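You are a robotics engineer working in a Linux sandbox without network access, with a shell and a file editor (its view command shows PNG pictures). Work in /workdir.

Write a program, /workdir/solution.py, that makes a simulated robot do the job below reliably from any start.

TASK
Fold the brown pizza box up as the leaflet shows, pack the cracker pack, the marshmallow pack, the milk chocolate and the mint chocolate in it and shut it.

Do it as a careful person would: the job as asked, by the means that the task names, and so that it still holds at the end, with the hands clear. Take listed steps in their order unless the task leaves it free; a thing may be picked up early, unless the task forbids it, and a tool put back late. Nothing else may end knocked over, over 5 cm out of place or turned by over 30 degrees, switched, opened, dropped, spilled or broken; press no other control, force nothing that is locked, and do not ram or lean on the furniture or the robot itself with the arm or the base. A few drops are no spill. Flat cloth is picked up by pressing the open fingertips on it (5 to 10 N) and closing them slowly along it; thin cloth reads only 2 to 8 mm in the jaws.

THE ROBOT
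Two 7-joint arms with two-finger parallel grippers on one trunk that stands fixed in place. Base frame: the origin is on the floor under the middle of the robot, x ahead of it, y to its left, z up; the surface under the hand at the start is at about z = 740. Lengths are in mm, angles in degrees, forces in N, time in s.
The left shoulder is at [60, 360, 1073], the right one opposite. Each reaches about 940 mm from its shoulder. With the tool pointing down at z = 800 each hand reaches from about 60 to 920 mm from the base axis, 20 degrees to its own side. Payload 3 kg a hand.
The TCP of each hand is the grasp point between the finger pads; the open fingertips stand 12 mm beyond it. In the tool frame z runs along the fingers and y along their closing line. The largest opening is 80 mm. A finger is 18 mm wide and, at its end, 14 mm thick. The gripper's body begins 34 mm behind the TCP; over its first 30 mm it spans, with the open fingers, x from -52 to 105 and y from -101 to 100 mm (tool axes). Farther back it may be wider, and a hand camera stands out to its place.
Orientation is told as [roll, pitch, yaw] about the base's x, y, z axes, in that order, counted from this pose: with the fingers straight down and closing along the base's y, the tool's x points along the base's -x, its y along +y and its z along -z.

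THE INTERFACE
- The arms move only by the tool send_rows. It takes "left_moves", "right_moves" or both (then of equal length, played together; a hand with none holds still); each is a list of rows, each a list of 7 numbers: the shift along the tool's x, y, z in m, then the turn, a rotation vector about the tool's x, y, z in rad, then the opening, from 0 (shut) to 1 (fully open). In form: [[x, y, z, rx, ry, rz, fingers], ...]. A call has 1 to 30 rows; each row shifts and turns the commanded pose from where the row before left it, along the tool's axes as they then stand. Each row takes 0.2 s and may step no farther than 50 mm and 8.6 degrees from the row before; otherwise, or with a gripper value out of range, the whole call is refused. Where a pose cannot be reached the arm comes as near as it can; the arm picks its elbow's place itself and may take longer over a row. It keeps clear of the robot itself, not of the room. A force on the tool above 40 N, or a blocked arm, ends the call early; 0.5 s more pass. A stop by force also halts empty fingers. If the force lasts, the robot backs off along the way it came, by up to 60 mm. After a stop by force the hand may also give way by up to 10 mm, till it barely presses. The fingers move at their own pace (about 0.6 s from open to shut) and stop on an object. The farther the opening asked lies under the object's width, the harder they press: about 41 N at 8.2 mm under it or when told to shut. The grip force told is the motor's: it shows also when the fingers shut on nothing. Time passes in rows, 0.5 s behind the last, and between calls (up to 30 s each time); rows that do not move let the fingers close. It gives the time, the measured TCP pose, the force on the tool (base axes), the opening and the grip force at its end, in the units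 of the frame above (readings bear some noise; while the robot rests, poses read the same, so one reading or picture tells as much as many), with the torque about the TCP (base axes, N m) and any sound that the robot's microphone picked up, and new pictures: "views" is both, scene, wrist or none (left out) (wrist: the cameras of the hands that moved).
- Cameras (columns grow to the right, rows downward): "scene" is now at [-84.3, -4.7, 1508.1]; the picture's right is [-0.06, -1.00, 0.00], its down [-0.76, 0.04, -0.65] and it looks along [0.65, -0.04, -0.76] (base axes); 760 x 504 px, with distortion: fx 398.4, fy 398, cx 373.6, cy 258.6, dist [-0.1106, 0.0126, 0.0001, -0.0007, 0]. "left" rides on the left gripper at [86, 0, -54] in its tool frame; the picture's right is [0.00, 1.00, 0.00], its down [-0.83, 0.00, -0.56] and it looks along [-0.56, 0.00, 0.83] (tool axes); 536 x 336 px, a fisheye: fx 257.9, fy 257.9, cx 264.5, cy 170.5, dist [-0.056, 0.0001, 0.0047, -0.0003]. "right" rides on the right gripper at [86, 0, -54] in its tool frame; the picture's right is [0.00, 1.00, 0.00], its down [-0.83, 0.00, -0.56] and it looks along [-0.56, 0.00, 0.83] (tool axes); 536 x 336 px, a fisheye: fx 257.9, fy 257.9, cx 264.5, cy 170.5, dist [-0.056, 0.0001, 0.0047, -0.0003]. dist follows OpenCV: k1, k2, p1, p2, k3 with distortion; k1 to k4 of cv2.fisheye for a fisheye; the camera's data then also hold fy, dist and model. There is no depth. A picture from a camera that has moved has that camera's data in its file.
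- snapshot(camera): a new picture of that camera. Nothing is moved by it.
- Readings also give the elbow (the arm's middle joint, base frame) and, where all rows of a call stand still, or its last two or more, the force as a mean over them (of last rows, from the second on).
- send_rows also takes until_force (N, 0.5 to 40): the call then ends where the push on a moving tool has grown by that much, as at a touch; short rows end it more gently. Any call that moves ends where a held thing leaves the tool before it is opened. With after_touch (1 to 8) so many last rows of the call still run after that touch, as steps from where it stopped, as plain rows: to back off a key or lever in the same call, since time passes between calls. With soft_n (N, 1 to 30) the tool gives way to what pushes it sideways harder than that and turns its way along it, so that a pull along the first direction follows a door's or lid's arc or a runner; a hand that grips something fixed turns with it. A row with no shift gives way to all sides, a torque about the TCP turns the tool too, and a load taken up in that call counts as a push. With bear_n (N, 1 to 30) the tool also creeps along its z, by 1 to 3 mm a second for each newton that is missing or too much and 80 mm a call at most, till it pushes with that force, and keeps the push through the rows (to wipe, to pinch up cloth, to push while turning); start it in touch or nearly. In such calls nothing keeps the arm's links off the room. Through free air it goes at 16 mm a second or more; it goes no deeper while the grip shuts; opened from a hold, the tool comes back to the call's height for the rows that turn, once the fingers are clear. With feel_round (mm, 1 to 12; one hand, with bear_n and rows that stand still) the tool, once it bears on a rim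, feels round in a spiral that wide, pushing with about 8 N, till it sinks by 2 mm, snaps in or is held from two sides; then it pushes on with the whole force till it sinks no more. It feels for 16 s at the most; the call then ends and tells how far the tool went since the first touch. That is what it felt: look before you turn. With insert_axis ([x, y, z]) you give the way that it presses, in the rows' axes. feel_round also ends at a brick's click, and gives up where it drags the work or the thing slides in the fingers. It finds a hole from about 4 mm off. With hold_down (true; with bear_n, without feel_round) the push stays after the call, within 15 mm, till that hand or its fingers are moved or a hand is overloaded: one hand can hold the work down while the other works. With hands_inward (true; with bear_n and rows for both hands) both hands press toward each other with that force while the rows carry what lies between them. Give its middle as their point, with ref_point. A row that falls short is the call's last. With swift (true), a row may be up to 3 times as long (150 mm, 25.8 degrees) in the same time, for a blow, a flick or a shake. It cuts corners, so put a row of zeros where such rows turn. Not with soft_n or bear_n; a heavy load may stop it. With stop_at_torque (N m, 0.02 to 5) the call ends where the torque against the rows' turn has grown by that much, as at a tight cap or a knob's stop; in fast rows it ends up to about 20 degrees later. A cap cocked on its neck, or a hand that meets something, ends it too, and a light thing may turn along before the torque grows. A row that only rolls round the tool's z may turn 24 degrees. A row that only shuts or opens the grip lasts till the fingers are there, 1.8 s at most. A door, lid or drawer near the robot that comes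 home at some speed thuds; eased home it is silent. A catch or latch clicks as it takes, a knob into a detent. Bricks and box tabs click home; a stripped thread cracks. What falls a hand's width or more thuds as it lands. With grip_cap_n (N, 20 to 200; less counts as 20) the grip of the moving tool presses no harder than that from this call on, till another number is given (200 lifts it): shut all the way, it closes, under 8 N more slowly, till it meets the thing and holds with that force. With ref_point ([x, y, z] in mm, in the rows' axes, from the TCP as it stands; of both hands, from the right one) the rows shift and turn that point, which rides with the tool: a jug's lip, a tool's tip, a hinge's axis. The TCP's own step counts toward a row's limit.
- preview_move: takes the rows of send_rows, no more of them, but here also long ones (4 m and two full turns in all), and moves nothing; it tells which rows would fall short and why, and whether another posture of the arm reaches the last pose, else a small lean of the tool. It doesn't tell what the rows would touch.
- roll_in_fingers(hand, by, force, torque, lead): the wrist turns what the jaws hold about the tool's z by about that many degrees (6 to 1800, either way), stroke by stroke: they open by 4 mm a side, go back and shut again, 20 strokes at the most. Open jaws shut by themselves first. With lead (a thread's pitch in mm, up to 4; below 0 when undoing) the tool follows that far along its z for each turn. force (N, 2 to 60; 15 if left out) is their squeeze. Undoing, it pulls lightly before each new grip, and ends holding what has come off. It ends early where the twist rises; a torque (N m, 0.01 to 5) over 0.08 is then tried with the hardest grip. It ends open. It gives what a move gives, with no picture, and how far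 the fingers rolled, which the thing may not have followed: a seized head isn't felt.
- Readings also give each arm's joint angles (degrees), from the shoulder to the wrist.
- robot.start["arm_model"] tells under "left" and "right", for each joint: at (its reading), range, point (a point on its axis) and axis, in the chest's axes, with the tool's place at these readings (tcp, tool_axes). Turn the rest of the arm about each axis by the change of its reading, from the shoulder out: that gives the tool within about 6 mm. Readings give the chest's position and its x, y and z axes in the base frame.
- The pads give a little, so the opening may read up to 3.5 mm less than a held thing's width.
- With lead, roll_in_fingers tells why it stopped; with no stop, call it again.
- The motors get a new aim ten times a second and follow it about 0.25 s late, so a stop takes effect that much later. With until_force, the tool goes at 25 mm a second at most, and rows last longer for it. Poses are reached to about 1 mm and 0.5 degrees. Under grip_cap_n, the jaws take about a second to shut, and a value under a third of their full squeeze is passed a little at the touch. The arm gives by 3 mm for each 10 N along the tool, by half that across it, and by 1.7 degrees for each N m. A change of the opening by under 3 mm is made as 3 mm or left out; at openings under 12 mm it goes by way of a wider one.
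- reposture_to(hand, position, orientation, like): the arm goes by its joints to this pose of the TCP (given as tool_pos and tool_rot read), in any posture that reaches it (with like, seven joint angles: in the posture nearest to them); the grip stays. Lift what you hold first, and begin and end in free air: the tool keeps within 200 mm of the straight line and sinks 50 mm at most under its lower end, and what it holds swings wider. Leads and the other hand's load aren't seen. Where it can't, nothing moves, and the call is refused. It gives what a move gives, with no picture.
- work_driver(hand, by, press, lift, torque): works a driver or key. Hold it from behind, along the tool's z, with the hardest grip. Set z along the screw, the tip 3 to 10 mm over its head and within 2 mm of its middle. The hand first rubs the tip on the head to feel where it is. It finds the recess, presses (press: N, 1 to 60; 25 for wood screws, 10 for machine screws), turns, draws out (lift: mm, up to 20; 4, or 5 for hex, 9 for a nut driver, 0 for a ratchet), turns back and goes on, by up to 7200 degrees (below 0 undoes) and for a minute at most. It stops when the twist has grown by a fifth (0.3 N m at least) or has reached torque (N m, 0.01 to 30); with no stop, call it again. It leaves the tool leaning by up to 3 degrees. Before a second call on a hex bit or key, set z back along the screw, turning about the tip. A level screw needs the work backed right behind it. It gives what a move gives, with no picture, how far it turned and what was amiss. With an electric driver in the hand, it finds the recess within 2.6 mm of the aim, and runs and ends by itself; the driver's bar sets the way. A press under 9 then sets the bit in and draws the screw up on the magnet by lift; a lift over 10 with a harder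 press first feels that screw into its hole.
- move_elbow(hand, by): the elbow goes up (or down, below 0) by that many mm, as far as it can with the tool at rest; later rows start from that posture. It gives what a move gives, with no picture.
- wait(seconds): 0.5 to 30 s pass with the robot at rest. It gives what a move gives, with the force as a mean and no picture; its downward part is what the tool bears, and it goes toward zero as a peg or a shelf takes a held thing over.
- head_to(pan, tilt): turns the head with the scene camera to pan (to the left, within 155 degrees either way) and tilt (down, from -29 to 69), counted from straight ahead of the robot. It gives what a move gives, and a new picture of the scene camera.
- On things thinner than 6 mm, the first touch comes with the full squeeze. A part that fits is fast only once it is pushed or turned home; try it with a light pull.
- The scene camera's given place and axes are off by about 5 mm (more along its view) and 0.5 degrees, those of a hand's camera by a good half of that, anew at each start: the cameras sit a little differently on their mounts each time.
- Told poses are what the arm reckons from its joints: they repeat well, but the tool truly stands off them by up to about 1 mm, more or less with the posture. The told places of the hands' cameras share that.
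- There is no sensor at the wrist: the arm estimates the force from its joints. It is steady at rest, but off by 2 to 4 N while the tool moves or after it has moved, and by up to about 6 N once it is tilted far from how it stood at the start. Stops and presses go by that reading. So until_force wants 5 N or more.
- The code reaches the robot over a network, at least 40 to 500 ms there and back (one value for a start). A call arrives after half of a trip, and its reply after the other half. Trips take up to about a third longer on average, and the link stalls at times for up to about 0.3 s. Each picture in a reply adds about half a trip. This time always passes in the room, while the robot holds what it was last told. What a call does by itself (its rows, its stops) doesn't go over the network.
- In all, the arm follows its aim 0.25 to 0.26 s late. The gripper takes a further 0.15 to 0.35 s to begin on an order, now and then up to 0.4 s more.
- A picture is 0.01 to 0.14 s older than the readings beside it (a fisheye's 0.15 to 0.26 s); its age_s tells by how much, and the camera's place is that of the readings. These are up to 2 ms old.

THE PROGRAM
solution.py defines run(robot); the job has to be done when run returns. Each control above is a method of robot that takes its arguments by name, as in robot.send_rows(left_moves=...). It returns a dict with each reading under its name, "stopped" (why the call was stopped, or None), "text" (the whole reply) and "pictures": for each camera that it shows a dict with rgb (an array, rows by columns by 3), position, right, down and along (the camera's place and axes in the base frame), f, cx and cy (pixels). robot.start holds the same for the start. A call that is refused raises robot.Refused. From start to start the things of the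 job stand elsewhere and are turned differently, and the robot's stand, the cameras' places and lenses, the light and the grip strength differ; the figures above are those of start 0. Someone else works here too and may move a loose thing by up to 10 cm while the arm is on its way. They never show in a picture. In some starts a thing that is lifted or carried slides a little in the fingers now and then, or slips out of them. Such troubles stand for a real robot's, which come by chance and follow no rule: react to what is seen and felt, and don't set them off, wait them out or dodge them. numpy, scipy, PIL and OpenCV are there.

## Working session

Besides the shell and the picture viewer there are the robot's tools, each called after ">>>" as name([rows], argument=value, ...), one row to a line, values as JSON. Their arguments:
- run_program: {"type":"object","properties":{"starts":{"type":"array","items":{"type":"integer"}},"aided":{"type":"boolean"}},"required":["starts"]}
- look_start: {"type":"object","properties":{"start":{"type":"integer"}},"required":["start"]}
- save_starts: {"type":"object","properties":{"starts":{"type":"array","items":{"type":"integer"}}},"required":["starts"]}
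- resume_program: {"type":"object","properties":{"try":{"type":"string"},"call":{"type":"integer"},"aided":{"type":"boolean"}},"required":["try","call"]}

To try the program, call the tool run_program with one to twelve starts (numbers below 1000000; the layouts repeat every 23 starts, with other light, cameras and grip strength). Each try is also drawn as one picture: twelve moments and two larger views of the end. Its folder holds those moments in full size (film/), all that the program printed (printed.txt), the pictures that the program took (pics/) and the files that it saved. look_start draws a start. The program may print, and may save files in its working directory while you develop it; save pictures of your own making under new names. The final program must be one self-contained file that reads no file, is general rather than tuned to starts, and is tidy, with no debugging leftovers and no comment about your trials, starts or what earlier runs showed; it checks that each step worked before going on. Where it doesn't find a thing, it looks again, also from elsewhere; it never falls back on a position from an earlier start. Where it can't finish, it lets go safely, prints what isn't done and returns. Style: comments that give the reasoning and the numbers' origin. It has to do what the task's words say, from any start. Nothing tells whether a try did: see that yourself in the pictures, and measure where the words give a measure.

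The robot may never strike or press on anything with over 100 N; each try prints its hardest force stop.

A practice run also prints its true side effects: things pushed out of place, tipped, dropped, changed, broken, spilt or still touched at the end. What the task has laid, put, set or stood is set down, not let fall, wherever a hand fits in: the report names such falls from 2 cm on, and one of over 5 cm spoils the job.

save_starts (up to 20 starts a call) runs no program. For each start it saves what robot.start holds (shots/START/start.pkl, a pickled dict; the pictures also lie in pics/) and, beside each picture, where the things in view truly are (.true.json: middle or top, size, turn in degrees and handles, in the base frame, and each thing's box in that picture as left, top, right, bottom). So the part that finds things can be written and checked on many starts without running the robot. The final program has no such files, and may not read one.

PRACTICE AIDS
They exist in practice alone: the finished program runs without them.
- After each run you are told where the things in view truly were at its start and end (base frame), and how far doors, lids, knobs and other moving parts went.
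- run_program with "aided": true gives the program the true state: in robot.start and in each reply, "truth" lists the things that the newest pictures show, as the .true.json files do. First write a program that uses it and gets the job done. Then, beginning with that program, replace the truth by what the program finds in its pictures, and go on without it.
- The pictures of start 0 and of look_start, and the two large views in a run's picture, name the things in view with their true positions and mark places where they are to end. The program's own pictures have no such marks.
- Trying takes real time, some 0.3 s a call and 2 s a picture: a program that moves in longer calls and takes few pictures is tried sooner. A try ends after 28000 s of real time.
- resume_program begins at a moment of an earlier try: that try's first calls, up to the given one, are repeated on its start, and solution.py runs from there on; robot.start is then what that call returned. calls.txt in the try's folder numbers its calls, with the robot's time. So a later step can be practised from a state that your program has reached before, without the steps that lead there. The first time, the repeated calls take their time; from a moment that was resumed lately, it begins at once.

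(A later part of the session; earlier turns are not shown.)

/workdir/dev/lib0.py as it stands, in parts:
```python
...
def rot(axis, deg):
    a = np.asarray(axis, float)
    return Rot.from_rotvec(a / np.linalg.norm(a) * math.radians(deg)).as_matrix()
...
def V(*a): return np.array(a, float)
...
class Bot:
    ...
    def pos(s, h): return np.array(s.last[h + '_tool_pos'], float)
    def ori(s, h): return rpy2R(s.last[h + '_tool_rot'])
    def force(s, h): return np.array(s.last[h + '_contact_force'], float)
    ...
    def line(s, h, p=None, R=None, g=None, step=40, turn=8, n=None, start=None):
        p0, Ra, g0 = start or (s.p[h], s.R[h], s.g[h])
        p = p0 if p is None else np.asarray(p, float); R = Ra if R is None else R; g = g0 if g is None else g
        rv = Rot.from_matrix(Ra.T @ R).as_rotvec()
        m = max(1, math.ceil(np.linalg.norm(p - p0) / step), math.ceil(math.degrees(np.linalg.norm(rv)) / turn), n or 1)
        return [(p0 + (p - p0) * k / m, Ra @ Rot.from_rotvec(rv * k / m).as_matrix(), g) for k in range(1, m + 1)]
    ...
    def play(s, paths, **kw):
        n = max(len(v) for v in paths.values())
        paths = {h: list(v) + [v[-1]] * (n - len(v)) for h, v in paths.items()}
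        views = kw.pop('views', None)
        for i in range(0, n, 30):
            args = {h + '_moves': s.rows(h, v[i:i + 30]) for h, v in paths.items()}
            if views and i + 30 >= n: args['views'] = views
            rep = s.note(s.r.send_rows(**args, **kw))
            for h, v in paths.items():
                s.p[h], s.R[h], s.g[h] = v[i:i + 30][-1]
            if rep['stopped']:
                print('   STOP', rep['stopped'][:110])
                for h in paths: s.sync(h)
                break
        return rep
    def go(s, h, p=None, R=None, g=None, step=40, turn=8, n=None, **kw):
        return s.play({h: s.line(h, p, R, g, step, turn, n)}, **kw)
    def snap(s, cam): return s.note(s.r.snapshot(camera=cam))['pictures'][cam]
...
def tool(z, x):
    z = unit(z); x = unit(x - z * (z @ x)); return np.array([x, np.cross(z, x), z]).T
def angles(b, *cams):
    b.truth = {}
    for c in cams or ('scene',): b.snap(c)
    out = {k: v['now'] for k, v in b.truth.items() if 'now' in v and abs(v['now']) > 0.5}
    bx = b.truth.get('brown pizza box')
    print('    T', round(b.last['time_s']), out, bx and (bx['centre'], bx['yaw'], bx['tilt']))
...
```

>>> run_program(starts=[17], aided=true)

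```text
start 17: the program ran to its end; ended at 14 s after 13 calls; force stops 0; side effects: none; picture: runs/006_start17/film.png
truly, at the start (base frame, mm): brown pizza box middle [447.0, -141.0, 741.0], turned -92.0 degrees; cracker pack middle [753.0, 64.0, 751.0], turned 23.0 degrees; brown pizza box inside top [449.0, -141.0, 743.0], turned -92.0 degrees; marshmallow pack middle [484.0, 157.0, 752.0], turned -56.0 degrees; milk chocolate middle [607.0, 43.0, 748.0], turned -151.0 degrees; mint chocolate middle [442.0, 52.0, 748.0], turned -12.0 degrees; brown pizza box right side middle [443.0, -244.0, 741.0], turned to 0.0 degrees (shut 90.0, open 0.0); brown pizza box right back ear middle [550.0, -248.0, 741.0], turned to 0.0 degrees (shut 90.0, open 0.0); brown pizza box back wall middle [555.0, -145.0, 741.0], turned to -0.0 degrees (shut 90.0, open 0.0); brown pizza box right front ear middle [333.0, -239.0, 741.0], turned to -0.0 degrees (shut 90.0, open 0.0); brown pizza box front wall middle [339.0, -136.0, 741.0], turned to -0.0 degrees (shut 90.0, open 0.0); brown pizza box right lid wing middle [657.0, -243.0, 741.0], turned to 0.0 degrees (shut 90.0, open 0.0); brown pizza box wall top middle [311.0, -135.0, 741.0], turned to -0.0 degrees (shut 90.0, open 0.0); brown pizza box left side middle [451.0, -38.0, 741.0], turned to 0.0 degrees (shut 90.0, open 0.0); brown pizza box lid middle [658.0, -150.0, 741.0], turned to 0.0 degrees (shut 90.0, open 0.0); brown pizza box inner wall middle [285.0, -134.0, 741.0], turned to -0.0 degrees (shut 90.0, open 0.0)
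truly, at the end (base frame, mm): brown pizza box middle [447.0, -136.0, 741.0], turned -93.0 degrees; cracker pack middle [753.0, 64.0, 751.0], turned 23.0 degrees; brown pizza box inside top [449.0, -136.0, 743.0], turned -93.0 degrees; marshmallow pack middle [484.0, 157.0, 752.0], turned -56.0 degrees; milk chocolate middle [607.0, 43.0, 748.0], turned -151.0 degrees; mint chocolate middle [442.0, 52.0, 748.0], turned -12.0 degrees; brown pizza box right side middle [443.0, -239.0, 742.0], turned to 0.2 degrees (shut 90.0, open 0.0); brown pizza box right back ear middle [550.0, -244.0, 742.0], turned to 0.5 degrees (shut 90.0, open 0.0); brown pizza box right front ear middle [333.0, -234.0, 742.0], turned to 0.1 degrees (shut 90.0, open 0.0); brown pizza box back wall middle [556.0, -141.0, 742.0], turned to 0.0 degrees (shut 90.0, open 0.0); brown pizza box front wall middle [339.0, -131.0, 742.0], turned to 0.0 degrees (shut 90.0, open 0.0); brown pizza box wall top middle [312.0, -129.0, 742.0], turned to -0.0 degrees (shut 90.0, open 0.0); brown pizza box inner wall middle [285.0, -128.0, 742.0], turned to -0.0 degrees (shut 90.0, open 0.0); brown pizza box right lid wing middle [657.0, -239.0, 742.0], turned to 0.0 degrees (shut 90.0, open 0.0); brown pizza box left side middle [452.0, -33.0, 741.0], turned to -0.0 degrees (shut 90.0, open 0.0); brown pizza box lid middle [659.0, -146.0, 742.0], turned to -0.0 degrees (shut 90.0, open 0.0)
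truly, parts that move: brown pizza box right side turns from 90 (shut) to 0 (open) degrees: 0 at the start, 0 to 0.2 on the way, 0.2 at the end; brown pizza box right back ear turns from 90 (shut) to 0 (open) degrees: 0 at the start, 0 to 0.5 on the way, 0.5 at the end; brown pizza box back wall turns from 90 (shut) to 0 (open) degrees: -0 at the start, -0 to -0 on the way, 0 at the end; brown pizza box right front ear turns from 90 (shut) to 0 (open) degrees: -0 at the start, -0 to 0.1 on the way, 0.1 at the end; brown pizza box front wall turns from 90 (shut) to 0 (open) degrees: -0 at the start, -0 to -0 on the way, 0 at the end; brown pizza box right lid wing turns from 90 (shut) to 0 (open) degrees: 0 at the start, 0 to 0 on the way, 0 at the end; brown pizza box wall top turns from 90 (shut) to 0 (open) degrees: -0 at the start, -0 to -0 on the way, -0 at the end; brown pizza box left side turns from 90 (shut) to 0 (open) degrees: 0 at the start, 0 to 0 on the way, -0 at the end
above [109.7   0.1  19.2] [0.3 0.5 0.2] 42.0 0.0
down [109.5  -0.   14. ] [ 0.7 -2.7  8.4] 41.8 0.1
shut [109.2   0.5  13.9] [-0.2 -2.2  7.9] 35.9 0.0
    T 6 {} ([447.0, -141.0, 741.0], -92.0, 0)
15 [104.    0.8  22.3] [2.1 0.8 6.3] 35.2 0.0
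    T 8 {} ([447.0, -141.0, 741.0], -92.0, 0)
30 [97.7  0.8 28.6] [2.7 0.3 7.1] 34.8 0.2
    T 11 {} ([447.0, -141.0, 741.0], -92.0, 0)
    T 12 {} ([447.0, -136.0, 741.0], -93.0, 0)
    T 14 {} ([447.0, -136.0, 741.0], -93.0, 0)
```

```bash
cd /workdir/dev && cat > mont.py <<'EOF'
import sys,glob,cv2,numpy as np
# usage: mont.py [run-prefix|last] pattern cols scale [idx...]
run=sorted(glob.glob('/workdir/runs/*'))[-1] if sys.argv[1]=='last' else sorted(glob.glob('/workdir/runs/'+sys.argv[1]+'*'))[-1]
fs=sorted(glob.glob(run+'/'+sys.argv[2])); cols=int(sys.argv[3]); sc=float(sys.argv[4])
print(len(fs),'files')
crop=None; idx=[]
for a in sys.argv[5:]:
    if ',' in a: crop=[int(v) for v in a.split(',')]
    elif ':' in a: idx+=list(range(len(fs)))[slice(*[int(v) if v else None for v in a.split(':')])]
    else: idx.append(int(a))
if idx: fs=[fs[i] for i in idx]
ims=[]
for f in fs:
    im=cv2.imread(f)
    if crop: im=im[crop[1]:crop[3],crop[0]:crop[2]]
    if ('left' in f.split('/')[-1] or 'right' in f.split('/')[-1]) and '/pics/' in f: im=im[::-1,::-1]
    im=cv2.resize(im,None,fx=sc,fy=sc,interpolation=cv2.INTER_CUBIC if sc>1 else cv2.INTER_AREA)
    cv2.putText(im,f.split('/')[-1][:-4],(3,14),0,0.5,(0,255,255),1); ims.append(im)
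H=max(i.shape[0] for i in ims); Wd=max(i.shape[1] for i in ims)
out=np.zeros((H*((len(ims)+cols-1)//cols),Wd*cols,3),np.uint8)
for k,i in enumerate(ims): out[k//cols*H:k//cols*H+i.shape[0],k%cols*Wd:k%cols*Wd+i.shape[1]]=i
cv2.imwrite('/tmp/a.png',out)
EOF
python3 mont.py last 'pics/*right.png' 2 2.5 1:5 140,170,400,320
```

```text
6 files
```

View /tmp/a.png

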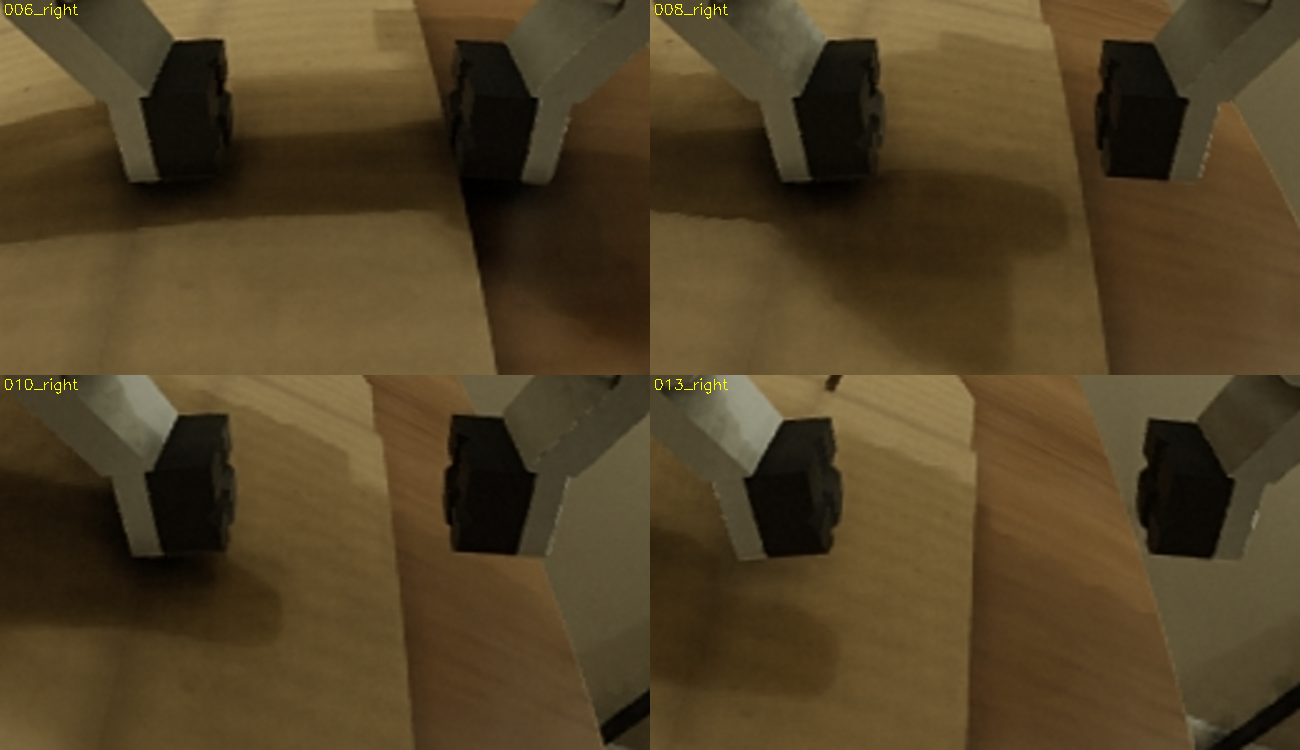

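```bash
cd /workdir/dev && cat > e3.py <<'EOF'
def run(robot):
    b = Bot(robot)
    c = V(447.5, -141.3, 740); B = rot(Z, -92.3); ex, ey = B[:, 0], B[:, 1]
    W = lambda x, y, z: c + B @ V(x, y, z)
    RL = tool(-Z + ex, ex + Z)
    tipL = lambda x, y, z: W(x, y, z + 6.4) - RL[:, 2] * 12
    b.play({'left': b.line('left', tipL(-45, 0, 100), RL, 0.5), 'right': b.line('right', W(142, 0, 100), tool(-Z, ex), 0)})
    b.go('left', tipL(-45, 0, 12)); b.go('left', tipL(-45, 0, -1), step=3); print(B.T @ (b.pos('left') - c), b.force('left'))
    b.go('right', W(142, 0, 20))
    b.go('right', W(142, 0, 12.3), step=3); print(B.T @ (b.pos('right') - c), b.force('right'))
    q = V(126.5 + 9 - 2, 0, 12.3); L = 47.5
    b.go('right', W(*q), step=3); print(B.T @ (b.pos('right') - c), b.force('right'))
    def arc(t0, t1):
        return [(W(q[0] + L * (math.cos(math.radians(t)) - 1), 0, q[2] + L * math.sin(math.radians(t))), b.R['right'], 0) for t in np.linspace(t0, t1, 6)[1:]]
    for t in (0, 20):
        b.play({'right': arc(t, t + 20)}); print(t + 20, B.T @ (b.pos('right') - c), b.force('right')); angles(b, 'left')
    R = tool(-Z - ex * 0.27, ex)
    for x in (112, 102, 92, 82, 72, 62):
        b.go('right', W(x, 0, 12 + 28), R if x < 90 else None, step=3); print(x, b.force('right')); angles(b, 'left')
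        b.go('right', W(140, 0, 12 + 28), step=10); angles(b, 'left')
        if x > 100: b.go('right', W(140, 0, 12 + 8), step=10); b.go('right', W(x + 10, 0, 12 + 20), step=3)
    robot.wait(seconds=20); angles(b, 'left', 'scene')
EOF
cat lib0.py e3.py > ../solution.py
```

```text
(no output)
```

>>> run_program(starts=[17], aided=true)

```text
start 17: the program ran to its end; ended at 74 s after 41 calls; force stops 0; side effects: smores is still touched; picture: runs/007_start17/film.png
truly, at the start (base frame, mm): brown pizza box middle [447.0, -141.0, 741.0], turned -92.0 degrees; cracker pack middle [753.0, 64.0, 751.0], turned 23.0 degrees; brown pizza box inside top [449.0, -141.0, 743.0], turned -92.0 degrees; marshmallow pack middle [484.0, 157.0, 752.0], turned -56.0 degrees; milk chocolate middle [607.0, 43.0, 748.0], turned -151.0 degrees; mint chocolate middle [442.0, 52.0, 748.0], turned -12.0 degrees; brown pizza box right side middle [443.0, -244.0, 741.0], turned to 0.0 degrees (shut 90.0, open 0.0); brown pizza box right back ear middle [550.0, -248.0, 741.0], turned to 0.0 degrees (shut 90.0, open 0.0); brown pizza box back wall middle [555.0, -145.0, 741.0], turned to -0.0 degrees (shut 90.0, open 0.0); brown pizza box right front ear middle [333.0, -239.0, 741.0], turned to -0.0 degrees (shut 90.0, open 0.0); brown pizza box front wall middle [339.0, -136.0, 741.0], turned to -0.0 degrees (shut 90.0, open 0.0); brown pizza box right lid wing middle [657.0, -243.0, 741.0], turned to 0.0 degrees (shut 90.0, open 0.0); brown pizza box wall top middle [311.0, -135.0, 741.0], turned to -0.0 degrees (shut 90.0, open 0.0); brown pizza box left side middle [451.0, -38.0, 741.0], turned to 0.0 degrees (shut 90.0, open 0.0); brown pizza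 box lid middle [658.0, -150.0, 741.0], turned to 0.0 degrees (shut 90.0, open 0.0); brown pizza box inner wall middle [285.0, -134.0, 741.0], turned to -0.0 degrees (shut 90.0, open 0.0)
truly, at the end (base frame, mm): brown pizza box middle [448.0, -141.0, 741.0], turned -92.0 degrees; cracker pack middle [753.0, 64.0, 751.0], turned 23.0 degrees; brown pizza box inside top [450.0, -141.0, 743.0], turned -92.0 degrees; marshmallow pack middle [484.0, 157.0, 752.0], turned -56.0 degrees; milk chocolate middle [607.0, 43.0, 748.0], turned -151.0 degrees; mint chocolate middle [442.0, 52.0, 748.0], turned -12.0 degrees; brown pizza box right side middle [444.0, -244.0, 742.0], turned to 0.0 degrees (shut 90.0, open 0.0); brown pizza box left side middle [452.0, -38.0, 742.0], turned to 1.3 degrees (shut 90.0, open 0.0); brown pizza box left back ear middle [560.0, -43.0, 742.0], turned to 0.0 degrees (shut 90.0, open 0.0); brown pizza box right back ear middle [551.0, -248.0, 742.0], turned to 0.0 degrees (shut 90.0, open 0.0); brown pizza box right front ear middle [334.0, -240.0, 742.0], turned to -0.0 degrees (shut 90.0, open 0.0); brown pizza box back wall middle [556.0, -146.0, 742.0], turned to 0.1 degrees (shut 90.0, open 0.0); brown pizza box front wall middle [340.0, -137.0, 742.0], turned to 0.0 degrees (shut 90.0, open 0.0); brown pizza box left front ear middle [342.0, -34.0, 742.0], turned to 0.0 degrees (shut 90.0, open 0.0); brown pizza box wall top middle [312.0, -136.0, 742.0], turned to -0.0 degrees (shut 90.0, open 0.0); brown pizza box inner wall middle [285.0, -135.0, 742.0], turned to -0.0 degrees (shut 90.0, open 0.0)
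truly, parts that move: brown pizza box right side turns from 90 (shut) to 0 (open) degrees: 0 at the start, 0 to 9.4 on the way, 0 at the end; brown pizza box right back ear turns from 90 (shut) to 0 (open) degrees: 0 at the start, 0 to 0 on the way, 0 at the end; brown pizza box back wall turns from 90 (shut) to 0 (open) degrees: -0 at the start, -0 to 0.6 on the way, 0.1 at the end; brown pizza box right front ear turns from 90 (shut) to 0 (open) degrees: -0 at the start, -0 to -0 on the way, -0 at the end; brown pizza box front wall turns from 90 (shut) to 0 (open) degrees: -0 at the start, -0 to 0.1 on the way, 0 at the end; brown pizza box right lid wing turns from 90 (shut) to 0 (open) degrees: 0 at the start, 0 to 0 on the way, 0 at the end; brown pizza box wall top turns from 90 (shut) to 0 (open) degrees: -0 at the start, -0 to -0 on the way, -0 at the end; brown pizza box left side turns from 90 (shut) to 0 (open) degrees: 0 at the start, 0 to 1.6 on the way, 1.3 at the end
[-53.1   0.2  17.6] [-0.7  4.   9.9]
[142.2  -0.4  12.8] [-0.3 -0.6 -0.3]
[135.3  -0.4  12.4] [-1.1 -4.2 -0.2]
20 [133.4   0.1  27.9] [-0.6 -8.1 -1.4]
    T 11 {'right side': 9.4, 'left side': 1.6, 'back wall': 0.6} ([448.0, -140.0, 743.0], -92.0, 1)
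40 [122.3  -0.4  42.8] [-0.9  0.2 -1.4]
    T 12 {'left side': 1.4} ([448.0, -140.0, 741.0], -92.0, 0)
112 [ 0.2 -0.1 -1. ]
    T 14 {'left side': 1.4} ([448.0, -140.0, 741.0], -92.0, 0)
    T 15 {'left side': 1.4} ([448.0, -141.0, 741.0], -92.0, 0)
102 [-0.1 -1.5 -1.3]
    T 21 {'left side': 1.4} ([448.0, -141.0, 741.0], -92.0, 0)
    T 22 {'left side': 1.4} ([448.0, -141.0, 741.0], -92.0, 0)
92 [ 0.2 -0.8 -0.6]
    T 29 {'left side': 1.4} ([448.0, -141.0, 741.0], -92.0, 0)
    T 30 {'left side': 1.4} ([448.0, -141.0, 741.0], -92.0, 0)
82 [0.7 0.  0.2]
    T 35 {'left side': 1.3} ([448.0, -141.0, 741.0], -92.0, 0)
    T 37 {'left side': 1.3} ([448.0, -141.0, 741.0], -92.0, 0)
72 [-0.1 -0.6 -0.8]
    T 42 {'left side': 1.3} ([448.0, -141.0, 741.0], -92.0, 0)
    T 44 {'left side': 1.3} ([448.0, -141.0, 741.0], -92.0, 0)
62 [-0.5 -2.2  0.2]
    T 50 {'left side': 1.3} ([448.0, -141.0, 741.0], -92.0, 0)
    T 53 {'left side': 1.3} ([448.0, -141.0, 741.0], -92.0, 0)
    T 53 {'left side': 1.3} ([448.0, -141.0, 741.0], -92.0, 0)
```

```bash
cd /workdir/dev && cat > e3.py <<'EOF'
def run(robot):
    b = Bot(robot)
    c = V(447.5, -141.3, 740); B = rot(Z, -92.3); ex, ey = B[:, 0], B[:, 1]
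    W = lambda x, y, z: c + B @ V(x, y, z)
    RL = tool(-Z + ex, ex + Z)
    tipL = lambda x, y, z: W(x, y, z + 6.4) - RL[:, 2] * 12
    def sc(x, z, beta):
        """inner bottom corner of the shut fingers at x, z, leaning outward by beta"""
        s, k = math.sin(math.radians(beta)), math.cos(math.radians(beta))
        R = tool(-Z * k - ex * s, ex * k - Z * s)
        return W(x, 0, z) + R @ V(9, 0, -12), R, 0
    def rep(t): print(t, B.T @ (b.pos('right') + b.ori('right') @ V(-9, 0, 12) - c), B.T @ b.force('right'), B.T @ b.force('left'))
    b.play({'left': b.line('left', tipL(0, 0, 100), RL, 0.5), 'right': b.line('right', W(142, 0, 100), tool(-Z, ex), 0)})
    b.go('left', tipL(0, 0, 12)); b.go('left', tipL(0, 0, -4), step=3)
    b.go('right', *sc(133, 8, 0))
    b.go('right', *sc(133, -0.3, 0), step=3); rep('down')
    b.go('right', *sc(123.5, -0.3, 0), step=3); rep('in')
    def arc(t0, t1):
        return [sc(79 + 44.5 * math.cos(math.radians(t)), -0.3 + 44.5 * math.sin(math.radians(t)), min(2.5 * t, 22)) for t in np.linspace(t0, t1, 6)[1:]]
    for t in (0, 10, 20):
        b.play({'right': arc(t, t + 10)}); rep(t + 10); angles(b, 'left')
    for x in (108, 98, 88, 78, 68, 58):
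        b.go('right', *sc(x, 24 if x > 80 else 30, 22), step=3); rep(x); angles(b, 'left')
        if x < 100:
            b.go('right', *sc(x + 25, 24, 22), step=10); angles(b, 'left')
    b.go('right', *sc(125, 24, 22), step=10); angles(b, 'left')
    robot.wait(seconds=20); angles(b, 'left', 'scene')
EOF
cat lib0.py e3.py > ../solution.py
```

```text
(no output)
```

>>> run_program(starts=[17], aided=true)

```text
start 17: the program ran to its end; ended at 59 s after 39 calls; force stops 1, the hardest at 40 N; side effects: smores is still touched; picture: runs/008_start17/film.png
truly, at the start (base frame, mm): brown pizza box middle [447.0, -141.0, 741.0], turned -92.0 degrees; cracker pack middle [753.0, 64.0, 751.0], turned 23.0 degrees; brown pizza box inside top [449.0, -141.0, 743.0], turned -92.0 degrees; marshmallow pack middle [484.0, 157.0, 752.0], turned -56.0 degrees; milk chocolate middle [607.0, 43.0, 748.0], turned -151.0 degrees; mint chocolate middle [442.0, 52.0, 748.0], turned -12.0 degrees; brown pizza box right side middle [443.0, -244.0, 741.0], turned to 0.0 degrees (shut 90.0, open 0.0); brown pizza box right back ear middle [550.0, -248.0, 741.0], turned to 0.0 degrees (shut 90.0, open 0.0); brown pizza box back wall middle [555.0, -145.0, 741.0], turned to -0.0 degrees (shut 90.0, open 0.0); brown pizza box right front ear middle [333.0, -239.0, 741.0], turned to -0.0 degrees (shut 90.0, open 0.0); brown pizza box front wall middle [339.0, -136.0, 741.0], turned to -0.0 degrees (shut 90.0, open 0.0); brown pizza box right lid wing middle [657.0, -243.0, 741.0], turned to 0.0 degrees (shut 90.0, open 0.0); brown pizza box wall top middle [311.0, -135.0, 741.0], turned to -0.0 degrees (shut 90.0, open 0.0); brown pizza box left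 side middle [451.0, -38.0, 741.0], turned to 0.0 degrees (shut 90.0, open 0.0); brown pizza box lid middle [658.0, -150.0, 741.0], turned to 0.0 degrees (shut 90.0, open 0.0); brown pizza box inner wall middle [285.0, -134.0, 741.0], turned to -0.0 degrees (shut 90.0, open 0.0)
truly, at the end (base frame, mm): brown pizza box middle [448.0, -138.0, 741.0], turned -93.0 degrees; cracker pack middle [753.0, 64.0, 751.0], turned 23.0 degrees; brown pizza box inside top [450.0, -138.0, 743.0], turned -93.0 degrees; marshmallow pack middle [484.0, 157.0, 752.0], turned -56.0 degrees; milk chocolate middle [607.0, 43.0, 748.0], turned -151.0 degrees; mint chocolate middle [442.0, 52.0, 748.0], turned -12.0 degrees; brown pizza box right side middle [443.0, -241.0, 742.0], turned to 0.1 degrees (shut 90.0, open 0.0); brown pizza box left side middle [453.0, -35.0, 742.0], turned to 0.0 degrees (shut 90.0, open 0.0); brown pizza box front wall middle [340.0, -133.0, 741.0], turned to -0.0 degrees (shut 90.0, open 0.0); brown pizza box back wall middle [556.0, -143.0, 741.0], turned to 0.0 degrees (shut 90.0, open 0.0); brown pizza box right back ear middle [551.0, -246.0, 742.0], turned to 0.0 degrees (shut 90.0, open 0.0); brown pizza box right front ear middle [333.0, -236.0, 742.0], turned to -0.0 degrees (shut 90.0, open 0.0); brown pizza box wall top middle [312.0, -132.0, 741.0], turned to -0.0 degrees (shut 90.0, open 0.0); brown pizza box left back ear middle [561.0, -40.0, 742.0], turned to 0.0 degrees (shut 90.0, open 0.0); brown pizza box left front ear middle [343.0, -30.0, 742.0], turned to -0.0 degrees (shut 90.0, open 0.0); brown pizza box inner wall middle [286.0, -130.0, 741.0], turned to -0.0 degrees (shut 90.0, open 0.0)
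truly, parts that move: brown pizza box right side turns from 90 (shut) to 0 (open) degrees: 0 at the start, 0 to 0.1 on the way, 0.1 at the end; brown pizza box right back ear turns from 90 (shut) to 0 (open) degrees: 0 at the start, 0 to 0 on the way, 0 at the end; brown pizza box back wall turns from 90 (shut) to 0 (open) degrees: -0 at the start, -0 to -0 on the way, 0 at the end; brown pizza box right front ear turns from 90 (shut) to 0 (open) degrees: -0 at the start, -0 to -0 on the way, -0 at the end; brown pizza box front wall turns from 90 (shut) to 0 (open) degrees: -0 at the start, -0 to -0 on the way, -0 at the end; brown pizza box right lid wing turns from 90 (shut) to 0 (open) degrees: 0 at the start, 0 to 0 on the way, 0 at the end; brown pizza box wall top turns from 90 (shut) to 0 (open) degrees: -0 at the start, -0 to -0 on the way, -0 at the end; brown pizza box left side turns from 90 (shut) to 0 (open) degrees: 0 at the start, 0 to 0 on the way, 0 at the end
down [133.   -0.2   0.2] [1.4 0.2 0. ] [-5.  -3.2 15.9]
   STOP stopped in row 3 (right hand): the force on the tool passed its limit at 40 N (the readings are from after the
in [129.6  -0.    0.6] [ 0.8 -0.4 -0.2] [-1.2 -0.4  0.7]
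10 [123.3   0.1   7. ] [ 1.3 -0.3 -0.5] [-1.1 -0.6  1.3]
    T 12 {} ([448.0, -138.0, 741.0], -93.0, 0)
20 [120.7  -0.5  14.6] [ 1.1 -0.4 -2. ] [-1.2 -1.1  1.3]
    T 13 {} ([448.0, -138.0, 741.0], -93.0, 0)
30 [117.6  -0.2  21.1] [-0.1  0.8 -1.1] [-1.3 -1.5  1.5]
    T 15 {} ([448.0, -138.0, 741.0], -93.0, 0)
108 [107.4  -0.   23.5] [ 0.4  0.3 -1.2] [-0.9 -0.7  1.5]
    T 16 {} ([448.0, -138.0, 741.0], -93.0, 0)
98 [98.5 -0.1 23.5] [ 0.9 -0.4 -0.8] [-0.8 -0.7  1. ]
    T 18 {} ([448.0, -138.0, 741.0], -93.0, 0)
    T 19 {} ([448.0, -138.0, 741.0], -93.0, 0)
88 [88.   0.  23.8] [ 0.1  0.7 -0.5] [-0.8 -1.   1.2]
    T 22 {} ([448.0, -138.0, 741.0], -93.0, 0)
    T 24 {} ([448.0, -138.0, 741.0], -93.0, 0)
78 [78.   0.3 30.1] [ 0.2  0.1 -1.6] [-0.9 -0.8  1.4]
    T 27 {} ([448.0, -138.0, 741.0], -93.0, 0)
    T 28 {} ([448.0, -138.0, 741.0], -93.0, 0)
68 [68.  -0.5 29.9] [ 0.4 -0.6 -2.5] [-0.2 -0.8  0.8]
    T 31 {} ([448.0, -138.0, 741.0], -93.0, 0)
    T 32 {} ([448.0, -138.0, 741.0], -93.0, 0)
58 [58.9 -0.4 30.9] [ 0.5  1.6 -0.3] [-0.8 -0.5  0.4]
    T 35 {} ([448.0, -138.0, 741.0], -93.0, 0)
    T 37 {} ([448.0, -138.0, 741.0], -93.0, 0)
    T 38 {} ([448.0, -138.0, 741.0], -93.0, 0)
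    T 38 {} ([448.0, -138.0, 741.0], -93.0, 0)
```

```bash
cd /workdir/dev && python3 mont.py last 'film/*.png' 2 1.5 2:4 230,0,660,360; sed -i "s/print('   STOP', rep\['stopped'\]\[:110\])/print('   STOP', rep['stopped'].replace('the readings are from after the stop','').replace('the force on the tool','F')[11:200])/" lib0.py
```

```text
12 files
```

View /tmp/a.png

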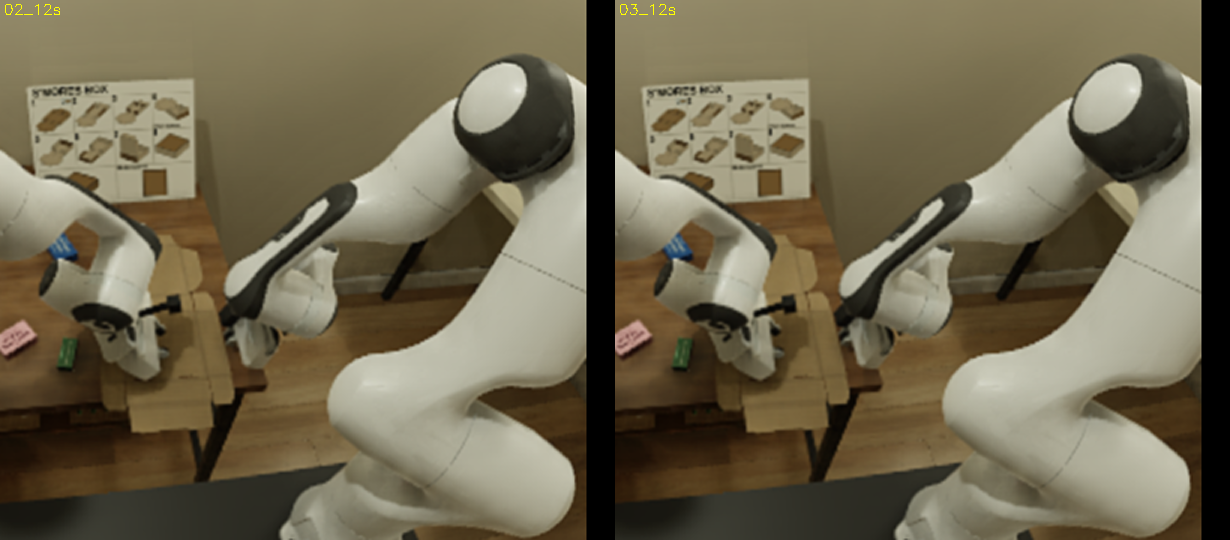

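```bash
cd /workdir/dev && python3 - <<'EOF'
s=open('e3.py').read()
a=s.index("    b.go('right', *sc(133, -0.3"); z=s.index("    def arc")
s=s[:a]+"""    angles(b, 'right')
    b.go('right', *sc(133, 0.2, 0), step=3); rep('down')
    for x in (130, 128.5, 127.5, 126.5, 125.5, 124.5, 123.5):
        r = b.go('right', *sc(x, 0.2, 0), step=3); rep(x)
        if r['stopped'] or np.linalg.norm(b.force('right')) > 12: break
    L = x - 79
"""+s[z:].replace('44.5','L').replace('-0.3 +','0.2 +')
open('e3.py','w').write(s)
EOF
cat lib0.py e3.py > ../solution.py
```

```text
(no output)
```

>>> run_program(starts=[17], aided=true)

```text
start 17: the program ran to its end; ended at 63 s after 46 calls; force stops 0; side effects: smores is still touched; picture: runs/009_start17/film.png
truly, at the start (base frame, mm): brown pizza box middle [447.0, -141.0, 741.0], turned -92.0 degrees; cracker pack middle [753.0, 64.0, 751.0], turned 23.0 degrees; brown pizza box inside top [449.0, -141.0, 743.0], turned -92.0 degrees; marshmallow pack middle [484.0, 157.0, 752.0], turned -56.0 degrees; milk chocolate middle [607.0, 43.0, 748.0], turned -151.0 degrees; mint chocolate middle [442.0, 52.0, 748.0], turned -12.0 degrees; brown pizza box right side middle [443.0, -244.0, 741.0], turned to 0.0 degrees (shut 90.0, open 0.0); brown pizza box right back ear middle [550.0, -248.0, 741.0], turned to 0.0 degrees (shut 90.0, open 0.0); brown pizza box back wall middle [555.0, -145.0, 741.0], turned to -0.0 degrees (shut 90.0, open 0.0); brown pizza box right front ear middle [333.0, -239.0, 741.0], turned to -0.0 degrees (shut 90.0, open 0.0); brown pizza box front wall middle [339.0, -136.0, 741.0], turned to -0.0 degrees (shut 90.0, open 0.0); brown pizza box right lid wing middle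 [657.0, -243.0, 741.0], turned to 0.0 degrees (shut 90.0, open 0.0); brown pizza box wall top middle [311.0, -135.0, 741.0], turned to -0.0 degrees (shut 90.0, open 0.0); brown pizza box left side middle [451.0, -38.0, 741.0], turned to 0.0 degrees (shut 90.0, open 0.0); brown pizza box lid middle [658.0, -150.0, 741.0], turned to 0.0 degrees (shut 90.0, open 0.0); brown pizza box inner wall middle [285.0, -134.0, 741.0], turned to -0.0 degrees (shut 90.0, open 0.0)
truly, at the end (base frame, mm): brown pizza box middle [448.0, -140.0, 741.0], turned -93.0 degrees; cracker pack middle [753.0, 64.0, 751.0], turned 23.0 degrees; brown pizza box inside top [450.0, -140.0, 743.0], turned -93.0 degrees; marshmallow pack middle [484.0, 157.0, 752.0], turned -56.0 degrees; milk chocolate middle [607.0, 43.0, 748.0], turned -151.0 degrees; mint chocolate middle [442.0, 52.0, 748.0], turned -12.0 degrees; brown pizza box right side middle [443.0, -243.0, 742.0], turned to 0.4 degrees (shut 90.0, open 0.0); brown pizza box left side middle [453.0, -37.0, 742.0], turned to 0.0 degrees (shut 90.0, open 0.0); brown pizza box back wall middle [556.0, -145.0, 741.0], turned to 0.0 degrees (shut 90.0, open 0.0); brown pizza box front wall middle [340.0, -135.0, 741.0], turned to 0.0 degrees (shut 90.0, open 0.0); brown pizza box right back ear middle [551.0, -247.0, 742.0], turned to 0.0 degrees (shut 90.0, open 0.0); brown pizza box right front ear middle [333.0, -238.0, 742.0], turned to -0.0 degrees (shut 90.0, open 0.0); brown pizza box wall top middle [312.0, -134.0, 742.0], turned to -0.0 degrees (shut 90.0, open 0.0); brown pizza box left back ear middle [560.0, -42.0, 742.0], turned to 0.0 degrees (shut 90.0, open 0.0); brown pizza box left front ear middle [343.0, -32.0, 742.0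], turned to -0.0 degrees (shut 90.0, open 0.0); brown pizza box inner wall middle [286.0, -132.0, 742.0], turned to -0.0 degrees (shut 90.0, open 0.0)
truly, parts that move: brown pizza box right side turns from 90 (shut) to 0 (open) degrees: 0 at the start, 0 to 0.5 on the way, 0.4 at the end; brown pizza box right back ear turns from 90 (shut) to 0 (open) degrees: 0 at the start, 0 to 0 on the way, 0 at the end; brown pizza box back wall turns from 90 (shut) to 0 (open) degrees: -0 at the start, -0 to -0 on the way, 0 at the end; brown pizza box right front ear turns from 90 (shut) to 0 (open) degrees: -0 at the start, -0 to -0 on the way, -0 at the end; brown pizza box front wall turns from 90 (shut) to 0 (open) degrees: -0 at the start, -0 to -0 on the way, 0 at the end; brown pizza box right lid wing turns from 90 (shut) to 0 (open) degrees: 0 at the start, 0 to 0 on the way, 0 at the end; brown pizza box wall top turns from 90 (shut) to 0 (open) degrees: -0 at the start, -0 to -0 on the way, -0 at the end; brown pizza box left side turns from 90 (shut) to 0 (open) degrees: 0 at the start, 0 to 0 on the way, 0 at the end
    T 7 {} ([447.0, -141.0, 741.0], -92.0, 0)
down [132.9  -0.6   0.3] [ 0.7 -0.2 -0.4] [-4.8 -2.7 15.9]
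130 [130.2   0.    0.6] [ 0.5 -0.5  0. ] [-5.1 -2.8 15.9]
128.5 [128.7  -0.3   1. ] [ 0.4 -0.5  0.6] [-4.9 -3.  15.9]
127.5 [127.6  -0.6   0.2] [ 0.8 -0.9  0.6] [-5.  -3.  16.1]
126.5 [126.5   0.2   0.7] [ 1.  -0.6 -0.4] [-4.9 -2.6 16.1]
125.5 [126.3  -0.1   0.7] [ 3.7 -0.5 -0.2] [-4.8 -2.7 15.8]
124.5 [126.2  -0.1   0.7] [ 6.8 -0.3  0.3] [-5.  -2.9 16. ]
123.5 [126.3  -0.1   0.7] [ 7.  -0.  -0.2] [-5.2 -2.8 16.5]
10 [122.5   0.2   8.6] [ 0.3 -0.6 -1.5] [-5.9 -2.5 15.5]
    T 16 {} ([448.0, -139.0, 741.0], -93.0, 0)
20 [121.    0.3  15.7] [-0.1  0.1 -1.6] [-4.8 -2.4 14.7]
    T 18 {} ([448.0, -139.0, 741.0], -93.0, 0)
30 [117.3  -0.2  22.9] [ 2.6  0.2 -1.1] [-5.2 -2.3 14.9]
    T 19 {} ([448.0, -139.0, 741.0], -93.0, 0)
108 [108.   -0.1  24.5] [ 1.6 -0.1 -1.1] [-4.4 -2.4 14.8]
    T 21 {} ([448.0, -139.0, 741.0], -93.0, 0)
98 [98.3 -0.7 23.9] [-0.1  0.7 -0.7] [-4.7 -2.2 14.8]
    T 22 {} ([448.0, -139.0, 741.0], -93.0, 0)
    T 24 {} ([448.0, -139.0, 741.0], -93.0, 0)
88 [88.3  0.1 24.4] [ 0.5  0.1 -2.1] [-4.2 -2.3 15.1]
    T 26 {} ([448.0, -139.0, 741.0], -93.0, 0)
    T 28 {} ([448.0, -139.0, 741.0], -93.0, 0)
78 [77.8 -0.2 30.9] [ 0.5 -0.7 -2.5] [-4.7 -2.4 15.4]
    T 31 {} ([448.0, -139.0, 741.0], -93.0, 0)
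    T 32 {} ([448.0, -139.0, 741.0], -93.0, 0)
68 [68.4  0.1 31.4] [ 0.2  1.4 -0.3] [-4.4 -2.5 15.6]
    T 35 {} ([448.0, -139.0, 741.0], -93.0, 0)
    T 36 {} ([448.0, -140.0, 741.0], -93.0, 0)
58 [58.  -0.4 31.4] [ 0.2  0.1 -1.6] [-4.2 -2.2 15.5]
    T 40 {} ([448.0, -140.0, 741.0], -93.0, 0)
    T 41 {} ([448.0, -140.0, 741.0], -93.0, 0)
    T 43 {} ([448.0, -140.0, 741.0], -93.0, 0)
    T 43 {} ([448.0, -140.0, 741.0], -93.0, 0)
```

```bash
cd /workdir/dev && cat > e5.py <<'EOF'
def run(robot):
    b = Bot(robot); h = 'right'
    c = V(447.5, -141.3, 740); B = rot(Z, -92.3); ex, ey = B[:, 0], B[:, 1]
    W = lambda x, y, z: c + B @ V(x, y, z)
    RL = tool(-Z + ex, ex + Z)
    tipL = lambda x, y, z: W(x, y, z + 6.4) - RL[:, 2] * 12
    def sc(kind, x, z, beta):
        s, k = math.sin(math.radians(beta)), math.cos(math.radians(beta))
        f = -Z * k - ex * s; e = ex * k - Z * s
        if kind == 'side': return W(x, -30, z) + e * 9 - f * 12, tool(f, e), 0
        return W(x, -30, z + 14 * math.sin(math.radians(2.5))) - e * 40 - f * 12, tool(f, -ey), 1
    def side():
        b.truth = {}; b.snap('left'); t = b.truth
        return t.get('right side', {}).get('now'), t.get('brown pizza box', {}).get('centre')
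    b.play({'left': b.line('left', tipL(-10, 40, 100), RL, 0.5), h: b.line(h, W(142, -30, 100), tool(-Z, ex), 0)})
    b.go('left', tipL(-10, 40, 12)); b.go('left', tipL(-10, 40, -4), step=3)
    for kind, z, rate, inter in [('side', 0.2, 0, 1), ('side', -0.5, 0, 1), ('side', -0.5, 1, 1), ('side', -0.5, 2.5, 1), ('pad', -0.3, 0, 1), ('pad', -0.3, 1, 1), ('pad', -0.3, 2.5, 1)]:
        b0 = 0 if kind == 'side' else 2.5
        b.go(h, b.p[h] + V(0, 0, 20) + ex * 20)
        b.go(h, *sc(kind, 131, 40, b0)); b.go(h, *sc(kind, 131, 8, b0)); b.go(h, *sc(kind, 131, z, b0), step=3)
        off = b.pos(h) - b.p[h]; f0 = b.force(h)
        r = b.go(h, *sc(kind, 121, z, b0), step=1, until_force=6); 
        if kind == 'pad' and rate == 0: print(r['stopped'])
        x = 121 + ex @ (b.pos(h) - sc(kind, 121, z, b0)[0])
        print(kind, z, rate, 'off', B.T @ off, f0, 'touch x', round(x, 1), B.T @ b.force(h), 'dz', round(b.pos(h)[2] - sc(kind, x, z, b0)[0][2], 1))
        L = x - inter - 79
        for t0, t1 in ((0, 6), (6, 15), (15, 30)):
            b.play({h: [sc(kind, 79 + L * math.cos(math.radians(t)), z + L * math.sin(math.radians(t)), b0 + min(rate * t, 22)) for t in np.linspace(t0, t1, 5)[1:]]})
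            s = side(); print('   ', t1, s, B.T @ b.force(h), B.T @ (b.pos(h) - b.p[h]))
            if s[0] is not None and s[0] < 1: break
        else:
            b.go(h, b.p[h] + ex * 20, step=5); print('   rest', side())
            if side()[0] > 3: return
EOF
cat lib0.py e5.py > ../solution.py
```

```text
(no output)
```

>>> run_program(starts=[17], aided=true)

```text
start 17: the program ran to its end; ended at 55 s after 52 calls; force stops 0; side effects: smores is still touched; picture: runs/010_start17/film.png
truly, at the start (base frame, mm): brown pizza box middle [447.0, -141.0, 741.0], turned -92.0 degrees; cracker pack middle [753.0, 64.0, 751.0], turned 23.0 degrees; brown pizza box inside top [449.0, -141.0, 743.0], turned -92.0 degrees; marshmallow pack middle [484.0, 157.0, 752.0], turned -56.0 degrees; milk chocolate middle [607.0, 43.0, 748.0], turned -151.0 degrees; mint chocolate middle [442.0, 52.0, 748.0], turned -12.0 degrees; brown pizza box right side middle [443.0, -244.0, 741.0], turned to 0.0 degrees (shut 90.0, open 0.0); brown pizza box right back ear middle [550.0, -248.0, 741.0], turned to 0.0 degrees (shut 90.0, open 0.0); brown pizza box back wall middle [555.0, -145.0, 741.0], turned to -0.0 degrees (shut 90.0, open 0.0); brown pizza box right front ear middle [333.0, -239.0, 741.0], turned to -0.0 degrees (shut 90.0, open 0.0); brown pizza box front wall middle [339.0, -136.0, 741.0], turned to -0.0 degrees (shut 90.0, open 0.0); brown pizza box right lid wing middle [657.0, -243.0, 741.0], turned to 0.0 degrees (shut 90.0, open 0.0); brown pizza box wall top middle [311.0, -135.0, 741.0], turned to -0.0 degrees (shut 90.0, open 0.0); brown pizza box left side middle [451.0, -38.0, 741.0], turned to 0.0 degrees (shut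 90.0, open 0.0); brown pizza box lid middle [658.0, -150.0, 741.0], turned to 0.0 degrees (shut 90.0, open 0.0); brown pizza box inner wall middle [285.0, -134.0, 741.0], turned to -0.0 degrees (shut 90.0, open 0.0)
truly, at the end (base frame, mm): brown pizza box middle [451.0, -143.0, 741.0], turned -93.0 degrees; cracker pack middle [753.0, 64.0, 751.0], turned 23.0 degrees; brown pizza box inside top [452.0, -143.0, 743.0], turned -93.0 degrees; marshmallow pack middle [484.0, 157.0, 752.0], turned -56.0 degrees; mint chocolate middle [442.0, 52.0, 748.0], turned -12.0 degrees; brown pizza box right side middle [446.0, -246.0, 742.0], turned to 0.9 degrees (shut 90.0, open 0.0); brown pizza box back wall middle [559.0, -148.0, 741.0], turned to 0.0 degrees (shut 90.0, open 0.0); brown pizza box right front ear middle [336.0, -241.0, 742.0], turned to -0.0 degrees (shut 90.0, open 0.0); brown pizza box left side middle [456.0, -40.0, 742.0], turned to 0.0 degrees (shut 90.0, open 0.0); brown pizza box left back ear middle [563.0, -46.0, 742.0], turned to 0.1 degrees (shut 90.0, open 0.0); brown pizza box front wall middle [343.0, -138.0, 741.0], turned to -0.0 degrees (shut 90.0, open 0.0); brown pizza box wall top middle [315.0, -137.0, 741.0], turned to -0.0 degrees (shut 90.0, open 0.0); brown pizza box right back ear middle [553.0, -251.0, 742.0], turned to 0.1 degrees (shut 90.0, open 0.0); brown pizza box inner wall middle [288.0, -136.0, 741.0], turned to -0.0 degrees (shut 90.0, open 0.0); brown pizza box left front ear middle [346.0, -35.0, 742.0], turned to -0.0 degrees (shut 90.0, open 0.0); brown pizza box lid middle [662.0, -153.0, 741.0], turned to -0.0 degrees (shut 90.0, open 0.0)
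truly, parts that move: brown pizza box right side turns from 90 (shut) to 0 (open) degrees: 0 at the start, 0 to 0.9 on the way, 0.9 at the end; brown pizza box right back ear turns from 90 (shut) to 0 (open) degrees: 0 at the start, 0 to 0.1 on the way, 0.1 at the end; brown pizza box back wall turns from 90 (shut) to 0 (open) degrees: -0 at the start, -0 to 0.1 on the way, 0 at the end; brown pizza box right front ear turns from 90 (shut) to 0 (open) degrees: -0 at the start, -0 to -0 on the way, -0 at the end; brown pizza box front wall turns from 90 (shut) to 0 (open) degrees: -0 at the start, -0 to -0 on the way, -0 at the end; brown pizza box right lid wing turns from 90 (shut) to 0 (open) degrees: 0 at the start, 0 to 0 on the way, 0 at the end; brown pizza box wall top turns from 90 (shut) to 0 (open) degrees: -0 at the start, -0 to -0 on the way, -0 at the end; brown pizza box left side turns from 90 (shut) to 0 (open) degrees: 0 at the start, 0 to 0.1 on the way, 0 at the end
   STOP row 9 (right hand): F changed by as much as was asked; the commanded pose now lies on the row's line, as far along as the tool got
side 0.2 0 off [ 0.2 -0.6  0.6] [-0.2 -0.6 -0.6] touch x 126.3 [ 0.6 -0.4 -0.5] dz 0.3
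    6 (0.9, [447.0, -140.0, 741.0]) [ 0.4  0.4 -1.8] [ 0.2 -0.2  0.3]
   STOP row 5 (right hand): F changed by as much as was asked; the commanded pose now lies on the row's line, as far along as the tool got
side -0.5 0 off [-0.2  0.1  0.8] [-0.8 -0.8  0.4] touch x 128.7 [ 0.2 -0.6 -0.6] dz 0.9
    6 (0.9, [448.0, -141.0, 741.0]) [ 0.1 -0.5 -0.2] [ 0.3  0.2 -1.1]
   STOP row 4 (right hand): F changed by as much as was asked; the commanded pose now lies on the row's line, as far along as the tool got
side -0.5 1 off [0.  0.4 0.8] [-0.9 -0.6  3.5] touch x 130.6 [ 0.8 -1.2  2.9] dz 0.8
    6 (0.9, [449.0, -141.0, 741.0]) [-0.3 -0.3 -1.1] [-0.1 -0.1 -1.5]
   STOP row 4 (right hand): F changed by as much as was asked; the commanded pose now lies on the row's line, as far along as the tool got
side -0.5 2.5 off [ 0.3 -0.5  0.9] [-2.1 -0.5  6.1] touch x 131.5 [ 1.4 -1.   3.2] dz 0.9
    6 (0.9, [449.0, -141.0, 741.0]) [-0.2 -3.6  6.8] [-0.6 -0.4  0.1]
   STOP row 4 (right hand): F changed by as much as was asked; the commanded pose now lies on the row's line, as far along as the tool got
stopped in row 4 (right hand): the force on the tool changed by as much as was asked; the commanded pose now lies on the row's line, as far along as the tool got
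pad -0.3 0 off [-0.6  0.1  0.3] [-1.9 -0.4  6.7] touch x 129.9 [-0.6 -1.3  3.9] dz 0.2
    6 (0.9, [450.0, -142.0, 741.0]) [ 0.3 -0.4 -1.4] [-0.   0.1 -2.8]
   STOP row 4 (right hand): F changed by as much as was asked; the commanded pose now lies on the row's line, as far along as the tool got
pad -0.3 1 off [-0.2  0.5  0.6] [-2.2 -0.3  8.2] touch x 130.4 [0.2 0.  0.1] dz 0.7
    6 (0.9, [450.0, -143.0, 741.0]) [ 0.  -0.6 -0.3] [-0.  -0.4 -0.3]
   STOP row 4 (right hand): F changed by as much as was asked; the commanded pose now lies on the row's line, as far along as the tool got
pad -0.3 2.5 off [ 0.2 -0.   0.7] [-0.4 -0.4  2. ] touch x 129.9 [1.  0.4 0. ] dz 0.8
    6 (0.9, [451.0, -143.0, 741.0]) [ 0.1 -0.1 -1.4] [ 0.2 -1.  -1.2]
```

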